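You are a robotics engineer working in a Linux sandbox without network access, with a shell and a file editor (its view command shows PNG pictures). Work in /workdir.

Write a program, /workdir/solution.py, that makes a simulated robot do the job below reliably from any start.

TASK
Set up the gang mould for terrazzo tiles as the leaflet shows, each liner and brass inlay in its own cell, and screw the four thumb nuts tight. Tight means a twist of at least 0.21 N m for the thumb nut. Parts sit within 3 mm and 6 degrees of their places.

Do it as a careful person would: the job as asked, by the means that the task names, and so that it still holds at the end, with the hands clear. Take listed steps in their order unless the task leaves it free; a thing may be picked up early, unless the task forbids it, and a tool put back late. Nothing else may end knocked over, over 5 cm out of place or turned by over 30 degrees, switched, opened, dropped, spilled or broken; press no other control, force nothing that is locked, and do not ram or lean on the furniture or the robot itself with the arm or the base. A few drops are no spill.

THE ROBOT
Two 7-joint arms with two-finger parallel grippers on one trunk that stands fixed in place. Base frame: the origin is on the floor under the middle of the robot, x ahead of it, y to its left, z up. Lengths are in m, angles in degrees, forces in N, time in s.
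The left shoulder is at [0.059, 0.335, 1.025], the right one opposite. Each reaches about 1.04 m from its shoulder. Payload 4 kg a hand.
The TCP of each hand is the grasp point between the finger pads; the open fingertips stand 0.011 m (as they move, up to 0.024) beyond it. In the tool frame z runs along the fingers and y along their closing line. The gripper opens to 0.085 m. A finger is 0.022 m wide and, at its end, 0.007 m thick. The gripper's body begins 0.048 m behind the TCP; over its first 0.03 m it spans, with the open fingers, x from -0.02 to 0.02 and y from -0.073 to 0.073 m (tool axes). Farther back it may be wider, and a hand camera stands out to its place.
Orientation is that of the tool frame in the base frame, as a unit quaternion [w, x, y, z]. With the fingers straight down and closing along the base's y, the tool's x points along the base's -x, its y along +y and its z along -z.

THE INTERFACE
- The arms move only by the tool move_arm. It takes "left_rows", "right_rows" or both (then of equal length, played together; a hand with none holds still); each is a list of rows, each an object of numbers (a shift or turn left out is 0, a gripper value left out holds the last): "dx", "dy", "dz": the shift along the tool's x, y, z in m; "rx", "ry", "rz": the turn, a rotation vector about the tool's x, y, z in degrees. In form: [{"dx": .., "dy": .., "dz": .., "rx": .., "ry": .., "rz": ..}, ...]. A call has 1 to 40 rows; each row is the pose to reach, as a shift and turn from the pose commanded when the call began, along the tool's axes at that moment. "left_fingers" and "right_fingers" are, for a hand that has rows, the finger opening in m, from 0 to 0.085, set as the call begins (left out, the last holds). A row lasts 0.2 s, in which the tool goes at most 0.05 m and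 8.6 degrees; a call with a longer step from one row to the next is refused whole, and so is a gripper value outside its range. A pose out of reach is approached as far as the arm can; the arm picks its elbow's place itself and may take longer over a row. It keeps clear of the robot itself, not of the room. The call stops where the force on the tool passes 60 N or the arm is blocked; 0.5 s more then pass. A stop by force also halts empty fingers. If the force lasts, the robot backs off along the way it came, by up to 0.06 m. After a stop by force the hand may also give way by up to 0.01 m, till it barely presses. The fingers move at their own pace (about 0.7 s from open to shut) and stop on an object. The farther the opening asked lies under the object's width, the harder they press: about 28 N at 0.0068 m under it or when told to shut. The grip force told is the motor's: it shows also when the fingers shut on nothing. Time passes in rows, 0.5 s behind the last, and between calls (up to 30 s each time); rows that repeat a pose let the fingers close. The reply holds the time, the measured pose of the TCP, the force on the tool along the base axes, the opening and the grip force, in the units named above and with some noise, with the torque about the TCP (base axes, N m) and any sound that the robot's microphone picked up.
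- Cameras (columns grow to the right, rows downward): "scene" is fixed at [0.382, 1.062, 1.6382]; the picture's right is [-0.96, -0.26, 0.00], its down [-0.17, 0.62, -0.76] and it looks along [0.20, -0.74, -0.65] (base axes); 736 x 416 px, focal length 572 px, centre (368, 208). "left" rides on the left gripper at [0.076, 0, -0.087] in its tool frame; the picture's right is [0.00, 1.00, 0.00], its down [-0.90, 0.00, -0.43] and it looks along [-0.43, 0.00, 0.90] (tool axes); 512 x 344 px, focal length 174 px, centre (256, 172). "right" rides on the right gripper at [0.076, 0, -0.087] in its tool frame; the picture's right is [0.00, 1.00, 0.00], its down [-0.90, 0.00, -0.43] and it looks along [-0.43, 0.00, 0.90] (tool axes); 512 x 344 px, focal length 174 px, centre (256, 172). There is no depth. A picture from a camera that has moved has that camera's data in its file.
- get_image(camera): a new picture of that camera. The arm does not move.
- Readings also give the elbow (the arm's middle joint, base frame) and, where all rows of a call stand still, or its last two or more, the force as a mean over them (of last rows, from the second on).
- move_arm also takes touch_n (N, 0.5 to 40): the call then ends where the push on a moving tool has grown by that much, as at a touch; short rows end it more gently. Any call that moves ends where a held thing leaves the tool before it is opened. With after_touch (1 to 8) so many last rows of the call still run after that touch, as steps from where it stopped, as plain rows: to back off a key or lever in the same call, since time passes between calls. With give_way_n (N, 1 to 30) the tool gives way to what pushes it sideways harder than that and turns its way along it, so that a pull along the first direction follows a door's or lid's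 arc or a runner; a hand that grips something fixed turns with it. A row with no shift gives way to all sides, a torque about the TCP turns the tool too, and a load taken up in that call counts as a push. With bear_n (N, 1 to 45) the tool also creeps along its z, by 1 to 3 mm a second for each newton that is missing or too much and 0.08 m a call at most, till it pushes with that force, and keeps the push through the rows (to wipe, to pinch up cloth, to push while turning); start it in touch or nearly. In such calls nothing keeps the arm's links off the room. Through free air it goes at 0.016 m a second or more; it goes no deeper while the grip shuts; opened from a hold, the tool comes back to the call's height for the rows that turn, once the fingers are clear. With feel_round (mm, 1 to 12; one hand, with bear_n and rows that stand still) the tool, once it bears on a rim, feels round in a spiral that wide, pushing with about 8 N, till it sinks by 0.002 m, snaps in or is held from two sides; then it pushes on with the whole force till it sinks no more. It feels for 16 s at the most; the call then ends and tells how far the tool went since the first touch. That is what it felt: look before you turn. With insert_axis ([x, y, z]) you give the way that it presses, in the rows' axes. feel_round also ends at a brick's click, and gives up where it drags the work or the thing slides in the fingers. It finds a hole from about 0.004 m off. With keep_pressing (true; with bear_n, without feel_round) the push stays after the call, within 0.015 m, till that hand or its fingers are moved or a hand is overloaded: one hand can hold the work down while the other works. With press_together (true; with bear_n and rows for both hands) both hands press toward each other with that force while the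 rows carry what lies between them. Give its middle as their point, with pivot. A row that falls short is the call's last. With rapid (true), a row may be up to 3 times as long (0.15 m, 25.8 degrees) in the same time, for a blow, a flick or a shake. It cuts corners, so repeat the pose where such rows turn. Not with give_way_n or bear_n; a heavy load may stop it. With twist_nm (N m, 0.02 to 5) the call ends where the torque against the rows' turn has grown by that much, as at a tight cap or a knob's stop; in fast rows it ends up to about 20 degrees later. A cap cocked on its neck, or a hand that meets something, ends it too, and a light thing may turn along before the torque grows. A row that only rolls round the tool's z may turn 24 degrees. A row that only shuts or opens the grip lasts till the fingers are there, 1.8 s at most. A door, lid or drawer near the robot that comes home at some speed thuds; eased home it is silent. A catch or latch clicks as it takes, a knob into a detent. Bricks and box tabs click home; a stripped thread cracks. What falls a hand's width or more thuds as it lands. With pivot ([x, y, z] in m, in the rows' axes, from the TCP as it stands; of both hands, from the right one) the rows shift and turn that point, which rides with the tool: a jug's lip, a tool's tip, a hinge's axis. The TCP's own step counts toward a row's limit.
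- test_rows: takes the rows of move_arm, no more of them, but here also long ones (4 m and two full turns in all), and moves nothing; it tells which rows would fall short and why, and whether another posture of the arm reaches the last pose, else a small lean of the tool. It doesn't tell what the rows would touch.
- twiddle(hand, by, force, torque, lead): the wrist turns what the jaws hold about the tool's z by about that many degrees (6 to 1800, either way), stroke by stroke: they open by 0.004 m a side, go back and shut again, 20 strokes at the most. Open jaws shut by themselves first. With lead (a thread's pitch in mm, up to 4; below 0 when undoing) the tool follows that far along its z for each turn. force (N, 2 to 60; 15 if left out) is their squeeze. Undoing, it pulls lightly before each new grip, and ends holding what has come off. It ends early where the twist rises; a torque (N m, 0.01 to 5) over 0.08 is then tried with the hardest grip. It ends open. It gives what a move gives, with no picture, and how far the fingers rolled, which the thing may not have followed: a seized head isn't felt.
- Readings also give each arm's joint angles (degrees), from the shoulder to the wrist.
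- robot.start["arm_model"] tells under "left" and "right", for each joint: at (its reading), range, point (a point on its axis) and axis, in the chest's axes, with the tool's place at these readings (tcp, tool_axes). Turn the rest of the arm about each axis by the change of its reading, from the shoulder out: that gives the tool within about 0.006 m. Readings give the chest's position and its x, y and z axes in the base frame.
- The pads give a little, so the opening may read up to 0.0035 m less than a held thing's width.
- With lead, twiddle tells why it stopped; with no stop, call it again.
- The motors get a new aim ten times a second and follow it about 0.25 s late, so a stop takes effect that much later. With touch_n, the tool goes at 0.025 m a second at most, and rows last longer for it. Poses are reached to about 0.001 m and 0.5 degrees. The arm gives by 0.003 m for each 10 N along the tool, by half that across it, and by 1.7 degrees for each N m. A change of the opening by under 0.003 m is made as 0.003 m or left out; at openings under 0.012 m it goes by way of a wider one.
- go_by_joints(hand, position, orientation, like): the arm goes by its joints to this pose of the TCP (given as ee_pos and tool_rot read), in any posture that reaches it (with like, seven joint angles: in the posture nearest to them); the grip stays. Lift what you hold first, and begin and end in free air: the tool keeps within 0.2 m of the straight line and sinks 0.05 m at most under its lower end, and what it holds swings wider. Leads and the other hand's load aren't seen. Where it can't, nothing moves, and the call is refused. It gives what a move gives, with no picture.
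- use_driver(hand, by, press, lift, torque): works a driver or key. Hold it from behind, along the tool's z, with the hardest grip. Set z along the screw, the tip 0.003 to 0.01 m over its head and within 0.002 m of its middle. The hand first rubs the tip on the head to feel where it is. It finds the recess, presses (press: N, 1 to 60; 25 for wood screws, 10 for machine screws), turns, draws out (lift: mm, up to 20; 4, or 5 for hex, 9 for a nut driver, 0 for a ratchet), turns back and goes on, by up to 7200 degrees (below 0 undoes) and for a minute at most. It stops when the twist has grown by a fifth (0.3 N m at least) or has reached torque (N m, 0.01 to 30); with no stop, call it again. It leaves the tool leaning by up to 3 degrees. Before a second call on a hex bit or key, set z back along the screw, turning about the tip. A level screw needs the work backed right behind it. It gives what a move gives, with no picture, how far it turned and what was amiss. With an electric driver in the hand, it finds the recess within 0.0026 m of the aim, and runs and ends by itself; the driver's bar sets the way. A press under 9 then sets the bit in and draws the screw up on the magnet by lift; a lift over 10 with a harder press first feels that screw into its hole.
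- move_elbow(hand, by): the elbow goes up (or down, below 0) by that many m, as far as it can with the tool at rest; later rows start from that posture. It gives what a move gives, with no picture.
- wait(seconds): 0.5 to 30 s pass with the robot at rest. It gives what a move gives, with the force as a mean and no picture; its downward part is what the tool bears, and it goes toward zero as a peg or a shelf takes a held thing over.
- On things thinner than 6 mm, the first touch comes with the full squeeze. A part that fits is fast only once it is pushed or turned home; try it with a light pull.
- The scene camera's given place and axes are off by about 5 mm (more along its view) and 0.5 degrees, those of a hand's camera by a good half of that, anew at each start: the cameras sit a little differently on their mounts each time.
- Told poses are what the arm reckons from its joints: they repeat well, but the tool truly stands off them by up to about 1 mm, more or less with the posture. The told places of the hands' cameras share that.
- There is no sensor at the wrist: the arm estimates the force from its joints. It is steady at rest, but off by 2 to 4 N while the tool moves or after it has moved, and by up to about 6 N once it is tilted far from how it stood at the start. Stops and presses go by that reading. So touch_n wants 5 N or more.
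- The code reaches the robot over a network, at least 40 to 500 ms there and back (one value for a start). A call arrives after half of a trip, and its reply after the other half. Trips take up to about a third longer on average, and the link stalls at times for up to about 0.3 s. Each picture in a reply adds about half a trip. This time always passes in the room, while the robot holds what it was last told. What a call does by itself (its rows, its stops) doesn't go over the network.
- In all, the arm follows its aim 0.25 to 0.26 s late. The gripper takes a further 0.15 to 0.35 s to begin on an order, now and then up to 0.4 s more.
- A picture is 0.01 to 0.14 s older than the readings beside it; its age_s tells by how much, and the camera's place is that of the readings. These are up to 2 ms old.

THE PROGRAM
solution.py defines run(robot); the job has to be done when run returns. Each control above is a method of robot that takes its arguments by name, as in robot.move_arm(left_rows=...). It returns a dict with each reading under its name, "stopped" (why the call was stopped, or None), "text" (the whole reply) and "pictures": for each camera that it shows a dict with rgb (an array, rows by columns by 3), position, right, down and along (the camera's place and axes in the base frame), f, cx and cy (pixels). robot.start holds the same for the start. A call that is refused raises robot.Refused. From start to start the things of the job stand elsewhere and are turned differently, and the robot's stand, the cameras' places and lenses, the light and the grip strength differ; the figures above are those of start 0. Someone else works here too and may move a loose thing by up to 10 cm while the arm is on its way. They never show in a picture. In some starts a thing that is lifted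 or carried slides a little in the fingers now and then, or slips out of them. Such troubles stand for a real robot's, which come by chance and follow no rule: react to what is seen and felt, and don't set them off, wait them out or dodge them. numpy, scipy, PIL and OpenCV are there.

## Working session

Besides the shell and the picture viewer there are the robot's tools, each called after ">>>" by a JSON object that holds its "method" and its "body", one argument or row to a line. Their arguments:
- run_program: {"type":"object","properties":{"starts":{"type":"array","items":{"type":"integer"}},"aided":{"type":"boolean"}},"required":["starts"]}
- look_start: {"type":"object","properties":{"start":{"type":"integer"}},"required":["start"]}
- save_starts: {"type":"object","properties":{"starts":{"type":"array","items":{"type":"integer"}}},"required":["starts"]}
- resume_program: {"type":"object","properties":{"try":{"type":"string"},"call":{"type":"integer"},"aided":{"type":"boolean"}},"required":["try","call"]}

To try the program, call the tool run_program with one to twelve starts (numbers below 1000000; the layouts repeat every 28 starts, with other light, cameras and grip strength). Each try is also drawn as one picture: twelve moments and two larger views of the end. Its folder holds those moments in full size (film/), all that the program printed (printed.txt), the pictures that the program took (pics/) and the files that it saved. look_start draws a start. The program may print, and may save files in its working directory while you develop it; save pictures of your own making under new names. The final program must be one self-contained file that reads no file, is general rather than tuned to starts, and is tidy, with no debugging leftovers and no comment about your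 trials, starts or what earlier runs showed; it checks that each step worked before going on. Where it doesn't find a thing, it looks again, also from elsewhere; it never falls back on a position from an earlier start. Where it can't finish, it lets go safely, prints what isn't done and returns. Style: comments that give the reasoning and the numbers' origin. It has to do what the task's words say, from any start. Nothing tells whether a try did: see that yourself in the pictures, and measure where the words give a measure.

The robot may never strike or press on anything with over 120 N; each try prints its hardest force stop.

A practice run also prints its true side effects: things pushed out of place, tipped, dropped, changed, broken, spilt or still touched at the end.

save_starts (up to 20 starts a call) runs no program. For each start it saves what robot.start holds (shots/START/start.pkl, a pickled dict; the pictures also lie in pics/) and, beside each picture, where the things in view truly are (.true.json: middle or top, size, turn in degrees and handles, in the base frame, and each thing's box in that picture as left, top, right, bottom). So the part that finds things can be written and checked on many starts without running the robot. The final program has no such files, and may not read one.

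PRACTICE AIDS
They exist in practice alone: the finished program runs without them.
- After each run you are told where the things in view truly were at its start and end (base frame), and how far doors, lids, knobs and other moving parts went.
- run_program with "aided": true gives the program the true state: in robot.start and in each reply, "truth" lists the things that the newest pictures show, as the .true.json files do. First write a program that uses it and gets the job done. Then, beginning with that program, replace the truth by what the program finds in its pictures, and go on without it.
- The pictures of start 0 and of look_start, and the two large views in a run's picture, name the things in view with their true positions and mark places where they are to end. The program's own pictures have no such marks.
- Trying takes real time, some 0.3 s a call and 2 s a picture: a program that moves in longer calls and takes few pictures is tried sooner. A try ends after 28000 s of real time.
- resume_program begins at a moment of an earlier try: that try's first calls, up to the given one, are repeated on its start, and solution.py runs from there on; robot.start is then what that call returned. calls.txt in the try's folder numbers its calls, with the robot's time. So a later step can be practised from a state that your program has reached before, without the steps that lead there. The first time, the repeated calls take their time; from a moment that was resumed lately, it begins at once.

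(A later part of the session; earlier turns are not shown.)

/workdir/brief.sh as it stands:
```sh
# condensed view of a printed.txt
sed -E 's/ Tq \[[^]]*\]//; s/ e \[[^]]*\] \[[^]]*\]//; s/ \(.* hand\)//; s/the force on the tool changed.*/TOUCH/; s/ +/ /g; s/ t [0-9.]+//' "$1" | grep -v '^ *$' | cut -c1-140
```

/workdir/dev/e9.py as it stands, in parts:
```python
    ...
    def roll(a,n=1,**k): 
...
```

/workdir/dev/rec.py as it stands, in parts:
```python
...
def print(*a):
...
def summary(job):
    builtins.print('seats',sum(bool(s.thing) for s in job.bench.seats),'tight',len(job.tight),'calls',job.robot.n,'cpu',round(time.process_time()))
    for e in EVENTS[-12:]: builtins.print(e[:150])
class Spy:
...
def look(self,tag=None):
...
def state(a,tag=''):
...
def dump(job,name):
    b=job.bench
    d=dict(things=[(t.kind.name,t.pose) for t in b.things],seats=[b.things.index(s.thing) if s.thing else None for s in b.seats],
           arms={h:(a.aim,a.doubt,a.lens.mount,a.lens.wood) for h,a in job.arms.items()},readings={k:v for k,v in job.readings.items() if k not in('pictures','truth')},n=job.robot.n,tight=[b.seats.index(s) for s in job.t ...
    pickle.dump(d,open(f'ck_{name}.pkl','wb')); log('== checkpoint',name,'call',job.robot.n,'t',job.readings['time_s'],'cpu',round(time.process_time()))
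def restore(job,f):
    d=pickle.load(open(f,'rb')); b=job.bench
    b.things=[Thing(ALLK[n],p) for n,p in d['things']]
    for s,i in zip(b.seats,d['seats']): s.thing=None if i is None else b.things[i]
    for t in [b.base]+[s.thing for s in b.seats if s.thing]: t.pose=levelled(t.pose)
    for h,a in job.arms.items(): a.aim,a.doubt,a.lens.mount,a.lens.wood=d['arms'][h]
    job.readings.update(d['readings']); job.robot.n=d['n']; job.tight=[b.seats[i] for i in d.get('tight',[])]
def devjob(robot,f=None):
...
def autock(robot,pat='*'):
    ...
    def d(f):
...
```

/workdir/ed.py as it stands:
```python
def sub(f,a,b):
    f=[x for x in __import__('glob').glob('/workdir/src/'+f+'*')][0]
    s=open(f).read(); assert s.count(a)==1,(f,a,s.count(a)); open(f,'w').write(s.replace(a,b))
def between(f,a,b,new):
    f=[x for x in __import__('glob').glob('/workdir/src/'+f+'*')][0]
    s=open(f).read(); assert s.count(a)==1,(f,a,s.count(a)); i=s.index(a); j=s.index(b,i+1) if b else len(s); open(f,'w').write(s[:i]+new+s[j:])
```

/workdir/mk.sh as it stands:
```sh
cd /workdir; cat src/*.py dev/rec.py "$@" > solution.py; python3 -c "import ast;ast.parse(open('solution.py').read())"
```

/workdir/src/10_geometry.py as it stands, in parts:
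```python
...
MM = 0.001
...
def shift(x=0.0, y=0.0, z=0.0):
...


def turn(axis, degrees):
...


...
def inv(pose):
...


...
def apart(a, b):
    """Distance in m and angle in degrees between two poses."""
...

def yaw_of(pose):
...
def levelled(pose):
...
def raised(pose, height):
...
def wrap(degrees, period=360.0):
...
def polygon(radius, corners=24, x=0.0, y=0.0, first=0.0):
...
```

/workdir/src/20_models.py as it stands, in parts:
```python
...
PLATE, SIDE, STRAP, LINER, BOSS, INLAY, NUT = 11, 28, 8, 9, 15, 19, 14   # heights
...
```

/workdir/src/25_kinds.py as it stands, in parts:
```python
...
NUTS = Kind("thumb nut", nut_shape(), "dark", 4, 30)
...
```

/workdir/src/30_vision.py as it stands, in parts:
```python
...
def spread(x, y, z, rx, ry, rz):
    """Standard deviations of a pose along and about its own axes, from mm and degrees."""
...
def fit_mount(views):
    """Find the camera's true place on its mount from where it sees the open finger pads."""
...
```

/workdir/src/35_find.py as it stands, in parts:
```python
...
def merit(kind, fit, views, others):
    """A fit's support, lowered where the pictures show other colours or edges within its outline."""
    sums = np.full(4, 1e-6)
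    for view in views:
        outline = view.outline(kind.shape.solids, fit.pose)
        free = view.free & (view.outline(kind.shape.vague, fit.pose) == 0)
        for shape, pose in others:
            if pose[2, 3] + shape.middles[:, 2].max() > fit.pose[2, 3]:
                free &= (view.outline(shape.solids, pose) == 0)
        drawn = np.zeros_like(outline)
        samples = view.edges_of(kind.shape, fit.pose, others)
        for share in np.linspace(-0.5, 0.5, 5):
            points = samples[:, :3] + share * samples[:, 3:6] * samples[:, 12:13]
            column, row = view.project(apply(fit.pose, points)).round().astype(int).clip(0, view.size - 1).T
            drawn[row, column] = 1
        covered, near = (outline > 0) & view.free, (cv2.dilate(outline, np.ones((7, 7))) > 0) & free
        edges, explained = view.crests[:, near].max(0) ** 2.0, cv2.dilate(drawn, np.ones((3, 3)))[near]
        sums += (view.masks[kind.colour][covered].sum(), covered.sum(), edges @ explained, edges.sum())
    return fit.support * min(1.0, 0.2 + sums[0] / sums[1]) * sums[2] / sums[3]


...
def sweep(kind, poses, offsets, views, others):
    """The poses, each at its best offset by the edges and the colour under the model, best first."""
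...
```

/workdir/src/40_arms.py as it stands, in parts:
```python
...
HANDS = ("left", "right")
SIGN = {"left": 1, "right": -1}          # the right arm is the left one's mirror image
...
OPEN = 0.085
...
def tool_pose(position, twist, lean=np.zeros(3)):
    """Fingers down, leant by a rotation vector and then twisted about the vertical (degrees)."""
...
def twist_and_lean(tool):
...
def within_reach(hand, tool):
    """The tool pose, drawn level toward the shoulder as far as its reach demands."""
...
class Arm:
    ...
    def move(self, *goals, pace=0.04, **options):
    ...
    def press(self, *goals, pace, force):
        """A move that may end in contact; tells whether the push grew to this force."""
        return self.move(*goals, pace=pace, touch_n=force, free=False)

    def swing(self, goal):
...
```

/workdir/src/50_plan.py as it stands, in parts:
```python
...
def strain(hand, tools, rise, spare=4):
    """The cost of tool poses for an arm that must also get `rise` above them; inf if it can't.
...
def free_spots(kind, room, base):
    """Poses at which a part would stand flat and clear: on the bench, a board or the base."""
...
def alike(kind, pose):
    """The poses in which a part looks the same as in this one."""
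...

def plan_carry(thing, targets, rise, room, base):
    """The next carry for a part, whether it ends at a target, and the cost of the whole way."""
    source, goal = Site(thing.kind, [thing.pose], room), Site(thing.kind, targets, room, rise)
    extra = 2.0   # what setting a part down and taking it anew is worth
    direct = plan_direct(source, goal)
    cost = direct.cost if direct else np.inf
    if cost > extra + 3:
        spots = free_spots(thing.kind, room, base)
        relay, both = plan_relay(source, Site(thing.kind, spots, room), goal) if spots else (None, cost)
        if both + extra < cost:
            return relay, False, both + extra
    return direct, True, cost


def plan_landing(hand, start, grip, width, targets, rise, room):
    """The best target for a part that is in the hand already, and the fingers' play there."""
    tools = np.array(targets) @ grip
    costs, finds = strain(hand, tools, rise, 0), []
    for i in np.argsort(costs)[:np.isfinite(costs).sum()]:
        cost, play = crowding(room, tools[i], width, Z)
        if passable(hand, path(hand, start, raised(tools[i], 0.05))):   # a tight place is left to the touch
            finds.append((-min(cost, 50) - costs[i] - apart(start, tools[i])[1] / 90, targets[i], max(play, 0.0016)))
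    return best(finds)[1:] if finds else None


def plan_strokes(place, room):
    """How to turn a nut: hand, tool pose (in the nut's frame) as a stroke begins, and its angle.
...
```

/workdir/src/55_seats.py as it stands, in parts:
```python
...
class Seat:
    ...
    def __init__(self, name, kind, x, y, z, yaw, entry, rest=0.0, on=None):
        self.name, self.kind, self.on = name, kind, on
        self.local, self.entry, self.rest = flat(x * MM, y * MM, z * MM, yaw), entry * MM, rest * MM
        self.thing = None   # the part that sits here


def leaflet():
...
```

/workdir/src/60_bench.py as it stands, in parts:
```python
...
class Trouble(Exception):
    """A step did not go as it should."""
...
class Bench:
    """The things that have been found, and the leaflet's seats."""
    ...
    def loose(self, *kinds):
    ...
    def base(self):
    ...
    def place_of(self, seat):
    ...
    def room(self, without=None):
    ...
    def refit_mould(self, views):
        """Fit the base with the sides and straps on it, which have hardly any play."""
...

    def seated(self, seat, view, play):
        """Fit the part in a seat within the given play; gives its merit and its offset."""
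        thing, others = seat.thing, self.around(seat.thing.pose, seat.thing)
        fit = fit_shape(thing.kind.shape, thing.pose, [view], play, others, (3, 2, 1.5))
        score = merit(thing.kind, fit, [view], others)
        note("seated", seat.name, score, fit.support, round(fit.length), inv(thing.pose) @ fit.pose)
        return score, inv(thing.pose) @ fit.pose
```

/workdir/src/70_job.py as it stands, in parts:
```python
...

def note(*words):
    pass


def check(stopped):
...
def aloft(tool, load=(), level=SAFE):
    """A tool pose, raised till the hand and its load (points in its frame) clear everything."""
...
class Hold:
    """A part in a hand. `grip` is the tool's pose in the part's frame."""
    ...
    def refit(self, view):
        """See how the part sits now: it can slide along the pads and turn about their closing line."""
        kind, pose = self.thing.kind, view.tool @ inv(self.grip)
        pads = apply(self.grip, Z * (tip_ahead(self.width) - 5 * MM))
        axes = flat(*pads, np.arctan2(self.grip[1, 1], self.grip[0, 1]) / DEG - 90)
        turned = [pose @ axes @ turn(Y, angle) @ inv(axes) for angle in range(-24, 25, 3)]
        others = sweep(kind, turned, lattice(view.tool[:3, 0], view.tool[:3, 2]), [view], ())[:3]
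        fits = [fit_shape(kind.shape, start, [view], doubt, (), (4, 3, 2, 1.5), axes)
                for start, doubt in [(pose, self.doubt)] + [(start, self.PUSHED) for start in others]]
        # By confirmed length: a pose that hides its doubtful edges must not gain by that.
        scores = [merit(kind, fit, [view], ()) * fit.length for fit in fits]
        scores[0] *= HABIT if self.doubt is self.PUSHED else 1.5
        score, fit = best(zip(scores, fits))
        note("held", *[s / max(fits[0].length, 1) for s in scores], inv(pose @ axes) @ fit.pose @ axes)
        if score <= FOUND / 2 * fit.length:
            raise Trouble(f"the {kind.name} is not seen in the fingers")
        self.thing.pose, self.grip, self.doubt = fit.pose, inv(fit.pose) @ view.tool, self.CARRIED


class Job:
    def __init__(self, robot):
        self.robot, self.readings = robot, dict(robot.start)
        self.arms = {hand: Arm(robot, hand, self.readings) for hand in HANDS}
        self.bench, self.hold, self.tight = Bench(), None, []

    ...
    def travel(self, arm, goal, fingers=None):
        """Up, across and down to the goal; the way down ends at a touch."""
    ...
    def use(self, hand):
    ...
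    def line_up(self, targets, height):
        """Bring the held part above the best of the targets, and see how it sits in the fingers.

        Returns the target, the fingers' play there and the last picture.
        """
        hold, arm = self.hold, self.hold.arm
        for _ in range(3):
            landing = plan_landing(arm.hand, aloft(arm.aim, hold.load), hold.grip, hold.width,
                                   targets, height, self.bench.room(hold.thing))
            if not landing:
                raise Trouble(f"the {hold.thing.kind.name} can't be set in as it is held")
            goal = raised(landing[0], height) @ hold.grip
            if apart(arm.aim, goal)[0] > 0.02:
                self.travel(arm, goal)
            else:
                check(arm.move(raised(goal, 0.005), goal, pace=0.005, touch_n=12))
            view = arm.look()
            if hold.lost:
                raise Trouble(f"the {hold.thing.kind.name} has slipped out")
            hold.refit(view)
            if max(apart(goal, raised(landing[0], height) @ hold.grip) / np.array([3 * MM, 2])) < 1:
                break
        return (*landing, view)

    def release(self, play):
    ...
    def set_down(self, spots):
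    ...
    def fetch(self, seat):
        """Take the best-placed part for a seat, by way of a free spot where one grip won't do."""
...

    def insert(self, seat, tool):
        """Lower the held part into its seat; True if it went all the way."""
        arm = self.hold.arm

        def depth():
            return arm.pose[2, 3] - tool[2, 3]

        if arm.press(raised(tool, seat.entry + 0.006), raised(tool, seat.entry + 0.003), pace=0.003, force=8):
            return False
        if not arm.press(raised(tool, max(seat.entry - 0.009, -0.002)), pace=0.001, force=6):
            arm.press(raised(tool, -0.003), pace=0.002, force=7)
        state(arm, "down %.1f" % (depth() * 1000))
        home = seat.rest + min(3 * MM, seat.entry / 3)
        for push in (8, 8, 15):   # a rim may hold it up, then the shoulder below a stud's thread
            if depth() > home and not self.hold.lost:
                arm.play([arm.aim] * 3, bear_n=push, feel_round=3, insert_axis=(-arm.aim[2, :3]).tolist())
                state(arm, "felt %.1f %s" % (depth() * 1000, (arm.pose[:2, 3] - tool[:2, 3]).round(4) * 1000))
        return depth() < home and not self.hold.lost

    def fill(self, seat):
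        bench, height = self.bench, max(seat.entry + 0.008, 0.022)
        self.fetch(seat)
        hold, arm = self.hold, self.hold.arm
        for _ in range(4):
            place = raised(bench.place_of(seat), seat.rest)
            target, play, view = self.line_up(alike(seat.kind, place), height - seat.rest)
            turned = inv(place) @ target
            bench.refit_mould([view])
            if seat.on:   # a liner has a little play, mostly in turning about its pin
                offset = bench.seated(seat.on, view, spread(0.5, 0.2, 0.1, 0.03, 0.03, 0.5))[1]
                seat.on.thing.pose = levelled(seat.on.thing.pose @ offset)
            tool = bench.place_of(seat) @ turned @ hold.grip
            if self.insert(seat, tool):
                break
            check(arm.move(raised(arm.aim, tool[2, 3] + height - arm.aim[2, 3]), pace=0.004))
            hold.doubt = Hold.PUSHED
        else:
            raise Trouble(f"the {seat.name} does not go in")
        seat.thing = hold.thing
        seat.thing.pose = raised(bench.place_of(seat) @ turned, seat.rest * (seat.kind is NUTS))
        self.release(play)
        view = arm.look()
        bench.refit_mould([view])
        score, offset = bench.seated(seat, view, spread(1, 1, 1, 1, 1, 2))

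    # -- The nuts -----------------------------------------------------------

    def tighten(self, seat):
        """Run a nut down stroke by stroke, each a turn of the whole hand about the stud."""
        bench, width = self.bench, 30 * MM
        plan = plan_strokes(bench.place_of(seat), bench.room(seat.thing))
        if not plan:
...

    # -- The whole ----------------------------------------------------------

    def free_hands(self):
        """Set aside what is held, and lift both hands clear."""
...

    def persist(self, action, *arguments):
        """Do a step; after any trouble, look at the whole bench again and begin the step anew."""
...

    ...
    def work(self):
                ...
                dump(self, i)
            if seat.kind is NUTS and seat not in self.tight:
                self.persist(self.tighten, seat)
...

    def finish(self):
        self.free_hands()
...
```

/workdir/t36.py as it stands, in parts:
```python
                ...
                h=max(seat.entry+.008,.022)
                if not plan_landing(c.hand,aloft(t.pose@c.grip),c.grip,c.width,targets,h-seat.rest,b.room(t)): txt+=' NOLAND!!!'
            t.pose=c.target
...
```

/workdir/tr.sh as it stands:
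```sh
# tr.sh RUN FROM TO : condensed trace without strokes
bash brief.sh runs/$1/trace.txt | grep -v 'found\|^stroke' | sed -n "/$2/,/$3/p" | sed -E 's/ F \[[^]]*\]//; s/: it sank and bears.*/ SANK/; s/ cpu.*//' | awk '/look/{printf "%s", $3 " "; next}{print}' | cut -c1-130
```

```bash
cd /workdir && python3 - <<'E'
from ed import *
between('70','    def insert(self, seat, tool):','    # -- The nuts','''    def insert(self, seat, tool):
        """Lower the held part into its seat; True if it went all the way."""
        arm = self.hold.arm

        def depth():
            return arm.pose[2, 3] - tool[2, 3]

        if not arm.press(raised(tool, max(seat.entry - 0.009, -0.002)), pace=0.001, force=6):
            arm.press(raised(tool, -0.003), pace=0.002, force=7)
        state(arm, "down %.1f" % (depth() * 1000))
        # Halfway to the lowest ledge that may hold it up: its own guide, or a liner beside it.
        home = (seat.rest + min(seat.entry, LINER * MM)) / 2
        for push in (8, 8, 15):   # a rim may hold it up, then the shoulder below a stud's thread
            if depth() > home and not self.hold.lost:
                arm.play([arm.aim] * 3, bear_n=push, feel_round=3, insert_axis=(-arm.aim[2, :3]).tolist())
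                state(arm, "felt %.1f %s" % (depth() * 1000, (arm.pose[:2, 3] - tool[:2, 3]).round(4) * 1000))
        return depth() < home and np.linalg.norm(arm.pose[:2, 3] - tool[:2, 3]) < 6 * MM

    def start_nut(self, seat, tool):
        """Set the held nut on its stud and turn it in by a tooth; True if a light pull finds it fast."""
        arm, grip = self.hold.arm, self.hold.grip
        arm.press(raised(tool, seat.entry - 0.003), pace=0.001, force=6)
        tool = raised(tool, arm.pose[2, 3] - tool[2, 3])
        poses = [tool @ inv(grip) @ turn(Z, -angle) @ grip for angle in np.linspace(0, NUTS.period, 5)]
        # The arm is soft: aiming 4 mm lower presses with about 5 N.
        check(arm.play([raised(pose, -0.004) for pose in poses] + poses[-1:], free=False))
        arm.press(raised(poses[-1], 0.006), pace=0.001, force=6)
        fast = arm.pose[2, 3] < tool[2, 3] + 0.0025
        state(arm, "nut %.1f %s" % ((tool @ inv(grip))[2, 3] * 1000 - 787, fast))
        check(arm.play(poses[-1:], free=False))
        return fast

    def bring_home(self, seat):
        """Put the held part in its seat, with a new look before each attempt; gives the fingers' play."""
        bench, hold, arm = self.bench, self.hold, self.hold.arm
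        height = max(seat.entry + 0.008, 0.022)
        # A nut finds its stud from 1.3 mm off and can't feel round, so it is tried beside the aim too.
        asides = [(0, 0)] * 2 + (list(polygon(1.5 * MM, 4)) if seat.kind is NUTS else [(0, 0)])
        for aside in asides:
            place = raised(bench.place_of(seat), seat.rest)
            target, play, view = self.line_up(alike(seat.kind, place), height - seat.rest)
            bench.refit_mould([view])
            if seat.on:   # a liner has a little play, mostly in turning about its pin
                offset = bench.seated(seat.on, view, spread(0.5, 0.2, 0.1, 0.03, 0.03, 0.5))[1]
                seat.on.thing.pose = levelled(seat.on.thing.pose @ offset)
            pose = bench.place_of(seat) @ inv(place) @ target
            tool, lower = shift(*aside) @ pose @ hold.grip, self.start_nut if seat.kind is NUTS else self.insert
            if not arm.press(raised(tool, seat.entry + 0.006), raised(tool, seat.entry + 0.004), pace=0.003, force=8):
                if lower(seat, tool) and not hold.lost:
                    hold.thing.pose = raised(pose, seat.rest * (seat.kind is NUTS))
                    return play
            self.draw_out(tool[2, 3] + height)
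        raise Trouble(f"the {seat.name} does not go in")

    def draw_out(self, level):
        """Lift the held part till the TCP is at this level. A part that sticks is let go of."""
        hold, arm = self.hold, self.hold.arm
        hold.doubt = Hold.PUSHED
        arm.play([raised(arm.aim, 0.004)] * 2, free=False)   # takes the push off
        # Lifting the mould by one edge takes some 12 N.
        if arm.press(raised(arm.aim, level - arm.aim[2, 3]), pace=0.002, force=10) or hold.lost:
            hold.thing.pose = arm.pose @ inv(hold.grip)
            self.release(0.003)
            raise Trouble(f"the {hold.thing.kind.name} has stayed behind")
        check(arm.play([raised(arm.aim, 0.001)] * 2))

    def fill(self, seat):
        bench = self.bench
        if bench.adopt(seat):
            return
        self.fetch(seat)
        arm, play = self.hold.arm, self.bring_home(seat)
        seat.thing = self.hold.thing
        self.release(play)
        view = arm.look()
        bench.refit_mould([view])
        score, offset = bench.seated(seat, view, spread(1, 1, 1, 1, 1, 2))

''')
sub('60','''    def seated(self, seat, view, play):''','''    def adopt(self, seat):
        """Count a loose part as seated if it has come to lie in this seat."""
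        for thing in self.loose(seat.kind):
            for pose in alike(seat.kind, self.place_of(seat)):
                if max(apart(pose, thing.pose) / np.array([3 * MM, 8])) < 1:
                    seat.thing, thing.pose = thing, pose
        return seat.thing

    def seated(self, seat, view, play):''')
sub('70','''        others = sweep(kind, turned,''','''        turned += [pose @ turn(Z, angle) for angle in range(5, 30, 5) if kind is NUTS]   # it can roll
        others = sweep(kind, turned,''')
sub('35','''    sums = np.full(4, 1e-6)
''','''    sums = np.array([1, 1, 1.5e5, 2e5])   # as if ten pixels of edge had been seen, for parts that are hemmed in
''')
sub('35','''        sums += (view''','''        sums += (view''')
between('70','    def free_hands(self):','    def persist','''    def put_away(self):
        """Set what is held on a free spot, or else back where it came from."""
        hold, arm, bench = self.hold, self.hold.arm, self.bench
        self.draw_out(within_reach(arm.hand, aloft(arm.aim, hold.load))[2, 3])
        try:
            self.set_down(free_spots(hold.thing.kind, bench.room(hold.thing), bench.base.pose) + [hold.origin])
        except Trouble:
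            if self.hold and not hold.lost:
                tool = hold.origin @ hold.grip
                self.travel(arm, within_reach(arm.hand, aloft(tool, hold.load)))
                arm.press(raised(tool, -0.01), pace=0.003, force=7)
                hold.thing.pose = arm.pose @ inv(hold.grip)

    def free_hands(self):
        """Set aside what is held, and lift both hands clear."""
        try:
            if self.hold and not self.hold.lost:
                self.put_away()
        except Trouble as trouble:
            print("While setting a part aside:", trouble)
        self.hold = None
        for arm in self.arms.values():
            if apart(arm.aim, aloft(arm.aim))[0] > 3 * MM:
                arm.play([arm.aim], arm.opening + 0.008, free=False)
                arm.move(within_reach(arm.hand, aloft(arm.aim)), pace=0.01)

''')
E
grep -n 'def plan_landing' -A10 src/50_plan.py | head -3
```

```text
219:def plan_landing(hand, start, grip, width, targets, rise, room):
220-    """The best target for a part that is in the hand already, and the fingers' play there."""
221-    tools = np.array(targets) @ grip
```

```bash
cd /workdir && python3 - <<'E'
from ed import *
between('70','    def draw_out(self, level):','    def fill(','''    def draw_out(self, level):
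        """Lift the held part till the TCP is at this level. A part that sticks is let go of."""
        hold, arm = self.hold, self.hold.arm
        hold.doubt, low = Hold.PUSHED, -np.inf
        arm.play([raised(arm.aim, 0.004)] * 2, free=False)   # takes the push off
        while arm.pose[2, 3] > low + 2 * MM and not hold.lost:
            low = arm.pose[2, 3]
            # Lifting the mould by one edge takes some 12 N.
            if low > level or not arm.press(raised(arm.aim, level - low), pace=0.002, force=10):
                return check(arm.play([arm.aim] * 2))
        hold.thing.pose = arm.pose @ inv(hold.grip)
        self.release(0.003)
        raise Trouble(f"the {hold.thing.kind.name} has stayed behind")

''')
sub('40','''        return self.move(*goals, pace=pace, touch_n=force, free=False)
''','''        return self.move(*goals, pace=pace, touch_n=force, free=False) and self.readings["stopped"]
''')
sub('50','''def plan_carry(thing, targets, rise, room, base):''','''def with_first_turn(kind, costs, axis):
    """A nut is turned in by a tooth before the hand lets go, and its targets lie a tooth apart."""
    return np.maximum(costs, np.roll(costs, 1, axis)) if kind is NUTS else costs


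def plan_carry(thing, targets, rise, room, base):''')
sub('50','''    extra = 2.0 ''','''    goal.costs = with_first_turn(thing.kind, goal.costs, 1)
    extra = 2.0 ''')
sub('50','''def plan_landing(hand, start, grip, width, targets, rise, room):''','''def plan_landing(kind, hand, start, grip, width, targets, rise, room):''')
sub('50','''strain(hand, tools, rise, 0), []''','''with_first_turn(kind, strain(hand, tools, rise, 0), 0), []''')
sub('70','''plan_landing(arm.hand, aloft''','''plan_landing(hold.thing.kind, arm.hand, aloft''')
E
sed -i 's/plan_landing(c.hand/plan_landing(seat.kind,c.hand/' t36.py
for s in 8 0; do grep -B4 'look' runs/023_start$s/trace.txt | grep '^stroke' | sed -E 's/ [lr] \[.*Tq/ Tq/' | cut -c1-130 | head -12; done; grep -h strokes runs/023_start*/trace.txt | tr '\n' ';'
```

```text
stroke 16 2040 c -0.1 -0.1 w 29.6 Tq [0.08, 0.08, 0.21] w 29.6 19.4 t 1070.4  
stroke 17 2130 c 0.2 0.0 w 29.6 Tq [0.06, 0.16, 0.16] w 29.6 19.6 t 1084.8  14 (right hand): the torque grew by the amount asked; 
stroke 18 2146 c -0.3 0.0 w 29.6 Tq [0.06, -0.09, -0.01] w 29.6 19.5 t 1092.8  3 (right hand): the torque grew by the amount asked
stroke 19 2159 c 0.3 0.0 w 29.6 Tq [0.19, -0.28, -0.08] w 28.9 19.4 t 1098.3  4 (right hand): the torque grew by the amount asked;
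stroke 27 2252 c -1.0 -0.1 w 29.6 Tq [0.44, 0.03, 0.31] w 29.3 19.8 t 1405.6  
stroke 28 2257 c 0.6 0.0 w 29.3 Tq [-0.01, -0.03, -0.2] w 29.3 19.4 t 1413.2  3 (left hand): the torque grew by the amount asked; 
stroke 29 2321 c -0.3 0.0 w 29.3 Tq [0.17, -0.19, -0.1] w 29.3 19.7 t 1420.5  10 (left hand): the torque grew by the amount asked;
stroke 30 2347 c 1.4 0.0 w 29.3 Tq [0.14, -0.05, -0.3] w 29.6 19.6 t 1428.3  5 (left hand): the torque grew by the amount asked; t
stroke 19 2282 c -0.6 0.6 w 30.0 Tq [-0.03, 0.12, 0.34] w 30.0 19.3 t 1697.7  
stroke 20 2301 c -0.8 0.0 w 30.0 Tq [0.02, 0.13, -0.01] w 29.3 19.8 t 1707.2  4 (right hand): the torque grew by the amount asked;
stroke 21 2319 c -0.1 0.0 w 30.0 Tq [0.25, 0.07, -0.11] w 28.9 19.5 t 1713.1  4 (right hand): the torque grew by the amount asked;
stroke 22 2337 c -0.3 0.0 w 30.0 Tq [0.38, 0.19, -0.2] w 28.9 19.8 t 1719.3  4 (right hand): the torque grew by the amount asked; 
stroke 20 2352 c 0.5 0.2 w 30.0 Tq [-0.25, -0.01, 0.4] w 29.6 27.6 t 1144.4  
stroke 21 2379 c -0.3 0.0 w 29.6 Tq [-0.24, -0.32, 0.08] w 29.6 27.8 t 1154.8  6 (left hand): the torque grew by the amount asked;
stroke 22 2402 c 0.5 0.0 w 29.6 Tq [-0.2, 0.01, -0.01] w 29.1 28.3 t 1162.2  5 (left hand): the torque grew by the amount asked; t
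stroke 23 2424 c -0.4 0.0 w 29.6 Tq [-0.04, 0.1, -0.21] w 29.1 27.9 t 1169.8  5 (left hand): the torque grew by the amount asked; 
stroke 16 2040 c -0.0 0.1 w 29.6 Tq [0.16, -0.18, 0.05] w 29.6 28.0 t 1429.4  
stroke 17 2146 c 0.2 0.0 w 29.6 Tq [0.09, 0.07, 0.04] w 29.6 27.7 t 1441.8  16 (right hand): the torque grew by the amount asked; 
stroke 18 2162 c -0.8 0.0 w 30.0 Tq [-0.02, -0.13, -0.27] w 28.8 27.5 t 1450.4  3 (right hand): the torque grew by the amount aske
stroke 19 2178 c 0.7 0.0 w 30.0 Tq [0.07, 0.15, -0.16] w 29.1 28.0 t 1457.1  3 (right hand): the torque grew by the amount asked; 
stroke 22 2070 c 0.2 0.1 w 29.1 Tq [-0.11, -0.16, 0.02] w 29.1 27.9 t 1769.1  
stroke 23 2159 c -0.1 0.0 w 29.1 Tq [0.19, -0.02, 0.1] w 28.8 28.2 t 1780.0  13 (left hand): the torque grew by the amount asked; 
stroke 24 2169 c -0.2 0.0 w 28.8 Tq [0.1, 0.23, 0.03] w 28.8 27.9 t 1788.0  3 (left hand): the torque grew by the amount asked; th
stroke 25 2182 c 0.8 0.0 w 29.6 Tq [-0.1, 0.1, 0.03] w 29.1 27.8 t 1794.1  3 (left hand): the torque grew by the amount asked; the
  strokes left 120 0.0 -0.0 0.0 -158.55;  strokes right 120 -0.0 5.0 0.0 -98.68;  strokes left 90 -0.0 10.0 0.0 -148.82;  strokes left 60 0.0 25.0 -0.01 -178.54;  strokes left 120 -0.0 -0.0 0.0 -168.91;  strokes right 120 -0.0 -0.0 -0.0 -138.58;  strokes left 90 0.0 20.0 -0.0 -158.92;  strokes right 90 0.0 10.0 -0.02 -118.81;  strokes left 120 0.0 -0.0 -0.0 -162.19;  strokes right 120 0.0 -0.0 0.0 -132.16;  strokes left 120 -0.0 10.0 0.0 -142.17;  strokes left 120 -0.0 5.0 0.0 -149.24;  strokes right 120 -0.0 10.0 0.0 -107.15;  strokes left 90 -0.0 25.0 0.0 -157.38;  strokes right 120 0.0 -0.0 -0.0 -137.0;
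```

```bash
cd /workdir && python3 - <<'E'
from ed import *
between('70','    def tighten(self, seat):','    # -- The whole','''    def tighten(self, seat, stops):
        """Turn a nut, with strokes of the whole hand about its stud, till so many have met the torque."""
        bench, width = self.bench, 30 * MM
        plan = plan_strokes(bench.place_of(seat), bench.room(seat.thing))
        if not plan:
            raise Trouble(f"no hand can turn {seat.name}")
        arm, grip, stroke = self.use(plan[0]), *plan[1:]
        note("strokes", arm.hand, stroke, *twist_and_lean(grip)[1], twist_and_lean(bench.place_of(seat) @ grip)[0])
        self.travel(arm, within_reach(arm.hand, aloft(bench.place_of(seat) @ grip)), width + 0.012)
        bench.refit_mould([arm.look()])
        place = bench.place_of(seat)

        def arc(first, last, sink):
            count = int(abs(last - first) / 7.5) + 1
            return [raised(place @ turn(Z, -first - share * (last - first)) @ grip, sink * (0.5 - share))
                    for share in np.arange(1, count + 1) / count]

        def centred():
            """The arm yields to the nut along the closing line, which tells where the stud is."""
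            closing = arm.aim[:3, 1]
            return shift(*closing * (closing @ (arm.pose[:3, 3] - arm.aim[:3, 3]))) @ place

        check(arm.move(aloft(place @ grip), raised(place @ grip, 0.5 * MM), pace=0.004, touch_n=10))
        for number in range(max(int(THREAD - seat.turned), 0) // stroke + 12):
            arm.play([arm.aim], 0.0, free=False)
            if not -0.004 < arm.opening - width < 0.002:
                raise Trouble(f"the fingers did not close on {seat.name}")
            place = centred()
            stopped = arm.play(arc(0, stroke, MM), free=False, twist_nm=TWIST)
            angle, place = -wrap(yaw_of(inv(place) @ arm.aim @ inv(grip))), centred()
            seat.turned += angle
            state(arm, "stroke %d %.0f" % (number, seat.turned))
            arm.play([arm.aim], width + 0.012, free=False)
            # A twist that rises long before the nut can be down comes from something else.
            stops -= "torque" in (stopped or "") and seat.turned > 0.8 * THREAD
            if not stops:
                break
            check(arm.play(arc(angle, 0, -MM)))
        check(arm.move(within_reach(arm.hand, aloft(arm.aim)), pace=0.015))
        if stops:
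            raise Trouble(f"{seat.name} does not get tight")
        seat.tight, seat.thing.pose = True, bench.place_of(seat)

''')
sub('70','''

def note(*words):''','''THREAD = 2150          # degrees from a nut's first hold on its stud to the strap (7.5 mm at 1.25 mm a turn)
TWIST = 0.35           # N m: the 0.21 asked for, and what the reading can be off by while the hand turns


def note(*words):''')
sub('70','self.bench, self.hold, self.tight = Bench(), None, []','self.bench, self.hold = Bench(), None')
sub('55','''        self.thing = None   # the part that sits here
''','''        self.thing = None   # the part that sits here
        self.turned, self.tight = 0.0, False   # of a nut: degrees so far, and whether it is done
''')
between('70','''            if seat.kind is NUTS and seat not in self.tight''','    def finish','''            if seat.kind is NUTS and not seat.tight:
                self.persist(self.tighten, seat, 3)
                dump(self, f"t{i}")
        for seat in self.bench.steps[-1][:-1]:   # the later nuts have drawn the straps down further
            self.persist(self.tighten, seat, 1)

''')
s=open('dev/rec.py').read()
s=s.replace("len(job.tight)","sum(s.tight for s in job.bench.seats)").replace("tight=[b.seats.index(s) for s in job.tight]","nuts=[(s.turned,s.tight) for s in b.seats]")
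s=s.replace("; job.tight=[b.seats[i] for i in d.get('tight',[])]","\n    for s,n in zip(b.seats,d.get('nuts',[])): s.turned,s.tight=n")
open('dev/rec.py','w').write(s)
E
cat > dev/e14.py <<'E'
def run(robot):
    job=devjob(robot,autock(robot,'023*'))
    for hand in HANDS:
        a=job.use(hand); job.travel(a,tool_pose((.6,.3*SIGN[hand],.87),90*SIGN[hand]),OPEN); fit_mount([a.look()])
    try: job.work()
    except Trouble as e: print('GIVE UP',e)
    job.finish(); summary(job)
E
bash mk.sh dev/e14.py; python3 t36.py 0 2 13 2>&1 | cut -c1-20,300-
```

```text
0 [739.07 55.65 740.thu r20/2 Sr20x60 48
2 [710.73 16.17 740.Sr15x90 25
13 [738.64 -40.24 74r10/1 Sr10x90 42
```

>>> {"method": "resume_program", "body": {
  "try": "023_start2",
  "call": 339,
  "aided": true
}}

```text
start 2: the program ran to its end; ended at 1833 s after 470 calls; force stops 0; side effects: none; picture: runs/028_start2/film.png
truly, at the start (base frame, m): gang mould base middle [0.747, 0.001, 0.767], turned -95.0 degrees; slotted side middle [0.712, 0.209, 0.771], turned -1.0 degrees; clamp strap middle [0.715, 0.381, 0.761], turned -1.0 degrees; slotted side middle [0.713, 0.266, 0.771], turned -1.0 degrees; clamp strap middle [0.714, 0.324, 0.761], turned -1.0 degrees; divider middle [0.585, -0.245, 0.77], turned -90.0 degrees; divider middle [0.635, -0.245, 0.77], turned -90.0 degrees; divider middle [0.685, -0.245, 0.77], turned -90.0 degrees; divider middle [0.735, -0.245, 0.77], turned -90.0 degrees; divider middle [0.785, -0.245, 0.77], turned -90.0 degrees; round inlay middle [0.606, -0.329, 0.758], turned -143.0 degrees; red liner middle [0.568, -0.057, 0.756], turned 71.0 degrees; square inlay middle [0.536, -0.27, 0.755], turned 1.0 degrees; blue liner middle [0.572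, 0.106, 0.756], turned -86.0 degrees; green liner middle [0.587, -0.128, 0.755], turned -86.0 degrees; hexagon inlay middle [0.685, -0.334, 0.758], turned -90.0 degrees
truly, at the end (base frame, m): gang mould base middle [0.712, 0.016, 0.767], turned -87.0 degrees; slotted side middle [0.663, 0.014, 0.765], turned -87.0 degrees; clamp strap middle [0.762, 0.02, 0.783], turned -87.0 degrees; slotted side middle [0.762, 0.019, 0.765], turned 93.0 degrees; clamp strap middle [0.663, 0.014, 0.783], turned -87.0 degrees; divider middle [0.707, 0.133, 0.772], turned 3.0 degrees; divider middle [0.713, 0.016, 0.772], turned -177.0 degrees; divider middle [0.716, -0.041, 0.772], turned -177.0 degrees; divider middle [0.71, 0.074, 0.772], turned -177.0 degrees; divider middle [0.718, -0.099, 0.772], turned 3.0 degrees; round inlay middle [0.7, 0.104, 0.769], turned 142.0 degrees; red liner middle [0.708, 0.104, 0.758], turned -88.0 degrees; square inlay middle [0.702, 0.045, 0.769], turned 2.0 degrees; blue liner middle [0.711, 0.045, 0.758], turned -88.0 degrees; green liner middle [0.714, -0.013, 0.757], turned -87.0 degrees; hexagon inlay middle [0.708, -0.07, 0.769], turned 152.0 degrees
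resuming /workdir/runs/023_start2/ck_15.pkl 0.0
seats 20 tight 4 calls 809 cpu 10
```

```bash
cd /workdir && bash tr.sh 028_start2 resuming zzz | cut -c1-100; grep -B1 'torque grew' runs/028_start2/trace.txt | grep '^stroke' | sed -E 's/ [lr] \[.*Tq/ Tq/' | cut -c1-75
```

```text
resuming /workdir/runs/023_start2/ck_15.pkl 0.001999999999998181
341 344  plan thumb nut 1 right True 0.86 10.0 30.0 6.0 6.0
346  confirm thumb nut 0.6 0.53 [ 0.45 -1.32 0. 0. 0. 0.07]
gripped 30.0 r [ 552.2 -428.7 777.8] w 30.0 33.5 
350  held 0.71 0.48 0.47 0.3 [ 0.71 0.02 -0. -0.01 0.01 -0.03]
355  held 0.76 0.51 0.49 0.51 [ 0.39 -0.06 -0.86 -0.01 0.19 -0. ]
 mould 0.48 0.47 1411 [-2.18 -0.5 -0.04 -0.01 0. -0.16]
nut 7.2 True r [657.5 99.7 823.6] w 29.3 33.6 6: TOUCH
363  mould 0.6 0.6 1989 [-0.39 -0.26 0.04 0. -0.02 0.04]
 seated thumb nut 1 0.44 0.5 202 [-0.36 -1.27 0.3 0.04 -0.6 -6.48]
== checkpoint 16 call 363
 strokes left 120 0.0 -0.0 -0.0 -162.16
366  mould 0.57 0.57 3052 [-0.24 1.12 0.6 -0.01 -0.02 0.1 ]
== checkpoint t16 call 451
 plan thumb nut 2 right True 0.69 -0.0 30.0 6.0 6.0
454  confirm thumb nut 0.64 0.55 [ 0.02 -1.6 0. 0. 0. -0.04]
gripped 30.0 r [ 720.8 -397.6 776.5] w 30.0 33.7 
458  held 0.81 0.55 0.56 0.5 [ 0.96 -0.12 0.03 0.04 -0.01 -0.1 ]
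463  held 0.92 0.61 0.6 0.6 [ 0.06 0.01 0.01 0.02 0.04 -0.04]
 mould 0.58 0.58 2350 [ 0.87 -0.08 -0.21 -0.01 0.01 -0.16]
nut 7.7 True r [667.9 -72.1 821.8] w 29.6 33.6 6: TOUCH
471  mould 0.5 0.5 1853 [-0.18 -0.05 -0.25 -0.02 0. -0.36]
 seated thumb nut 2 0.51 0.59 199 [-0.41 -1.19 0.57 0.42 -0.07 -1.37]
== checkpoint 17 call 471
 strokes right 120 -0.0 -0.0 0.0 -132.58
473  mould 0.6 0.6 2103 [ 0.15 -0.83 -0.16 0. 0.01 0.39]
== checkpoint t17 call 554
 plan thumb nut 3 right True 1.89 25.0 30.0 6.0 6.0
556  confirm thumb nut 0.63 0.56 [-0.26 -0.79 0. 0. 0. 0.02]
gripped 30.0 r [ 660.8 -459.6 770. ] w 30.0 33.5 
560  held 0.61 0.45 0.36 0.38 [ 1.19 -0.06 -0.02 0.01 0.01 -0.01]
565  held 0.66 0.45 0.36 0.46 [ 0.23 -0.05 -0.47 -0.01 -0.71 -0. ]
 mould 0.5 0.5 424 [-0.08 -0.16 0.01 -0. -0. 0.55]
nut 7.6 True r [753.3 104.6 824.5] w 30.0 33.7 6: TOUCH
573  mould 0.59 0.28 1493 [-0.88 -0.35 0.01 0.01 -0. -0.55]
 seated thumb nut 3 0.47 0.56 189 [-0.03 -0.65 -0.21 -0.39 0.46 0.55]
== checkpoint 18 call 573
 strokes left 120 0.0 10.0 0.0 -142.19
576  mould 0.56 0.56 970 [-0.12 -0.36 0.08 0. 0. -0.2 ]
== checkpoint t18 call 657
 plan thumb nut 4 right True 1.04 10.0 30.0 6.0 6.0
660  confirm thumb nut 0.54 0.48 [-0.8 -1.14 0. 0. 0. 0.07]
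gripped 30.0 r [ 759.1 -463.8 768.7] w 30.0 33.7 
664  held 0.56 0.26 0.27 0.23 [ 0.77 -0.03 0.01 -0.02 0. 0.04]
669  held 0.49 0.23 0.18 0.3 [-0.16 0.03 0.43 -0. -0.07 0.03]
 mould 0.54 0.54 2790 [ 0.52 0.66 -0.08 0.06 -0. 0.18]
nut 7.8 True r [764.7 -67.1 823.1] w 30.0 33.7 6: TOUCH
677  mould 0.54 0.54 1950 [-0.03 0.16 -0.1 0.03 0. -0.03]
 seated thumb nut 4 0.36 0.41 204 [-0.01 0.01 0.36 -0.2 -0. -0.38]
== checkpoint 19 call 677
 strokes right 90 -0.0 15.0 0.0 -112.25
679  mould 0.47 0.47 2127 [ 0.09 0.18 -0.23 0.03 -0.03 0.37]
== checkpoint t19 call 784
 strokes left 120 0.0 -0.0 0.0 -161.88
787  mould 0.58 0.58 2820 [-0.39 0.66 0.34 -0. -0.01 -0.1 ]
 strokes right 120 0.0 -0.0 0.0 -131.99
795  mould 0.58 0.58 2038 [ 0.7 -0.95 -0.16 0. 0.02 -0.15]
 strokes left 120 -0.0 10.0 0.0 -142.13
803  mould 0.53 0.53 1029 [-0.65 -0.55 0.13 -0. 0.01 -0.24]
stroke 5 720 Tq [-0.01, 0.16, 0.1] w 28.9 33.9 t 871.1  
stroke 6 762 Tq [0.31, -0.04, 0.1] w 28.9 34.2 t 880.6  7 (left hand): the 
stroke 17 2082 Tq [-0.24, 0.12, -0.02] w 30.0 34.0 t 998.7  
stroke 18 2107 Tq [0.18, -0.11, -0.37] w 30.0 33.8 t 1007.3  5 (left hand):
stroke 19 2128 Tq [0.13, -0.19, -0.25] w 28.9 33.4 t 1013.5  4 (left hand):
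stroke 20 2130 Tq [-0.04, 0.04, -0.06] w 29.3 33.8 t 1018.4  2 (left hand):
stroke 16 2040 Tq [-0.13, -0.21, 0.04] w 29.6 33.6 t 1235.8  
stroke 17 2127 Tq [-0.22, -0.24, -0.16] w 29.6 34.4 t 1246.1  13 (right han
stroke 18 2128 Tq [-0.31, -0.35, -0.25] w 29.6 33.8 t 1253.1  2 (right hand
stroke 19 2130 Tq [-0.01, -0.11, -0.26] w 29.6 33.4 t 1257.1  2 (right hand
stroke 16 2040 Tq [-0.33, 0.11, 0.25] w 29.3 34.0 t 1484.3  
stroke 17 2139 Tq [-0.06, -0.2, -0.31] w 28.9 33.5 t 1495.5  15 (left hand)
stroke 18 2152 Tq [0.1, -0.16, -0.5] w 28.9 33.9 t 1502.7  4 (left hand): t
stroke 19 2167 Tq [-0.02, 0.02, -0.2] w 29.3 34.2 t 1507.6  3 (left hand): 
stroke 22 2070 Tq [-0.2, -0.3, -0.16] w 29.6 34.4 t 1761.5  
stroke 23 2130 Tq [0.13, -0.08, -0.38] w 29.3 34.2 t 1771.5  10 (right hand
stroke 24 2134 Tq [-0.61, -0.23, -0.32] w 28.9 34.1 t 1777.4  2 (right hand
stroke 25 2143 Tq [-0.3, -0.1, -0.39] w 28.9 34.0 t 1781.8  3 (right hand):
stroke 0 2132 Tq [-0.12, 0.15, -0.38] w 28.9 33.4 t 1796.9  2 (left hand): 
stroke 0 2131 Tq [-0.37, -0.12, -0.21] w 29.6 34.0 t 1811.7  2 (right hand)
stroke 0 2179 Tq [0.36, -0.13, -0.21] w 28.9 34.0 t 1826.9  3 (left hand): 
```

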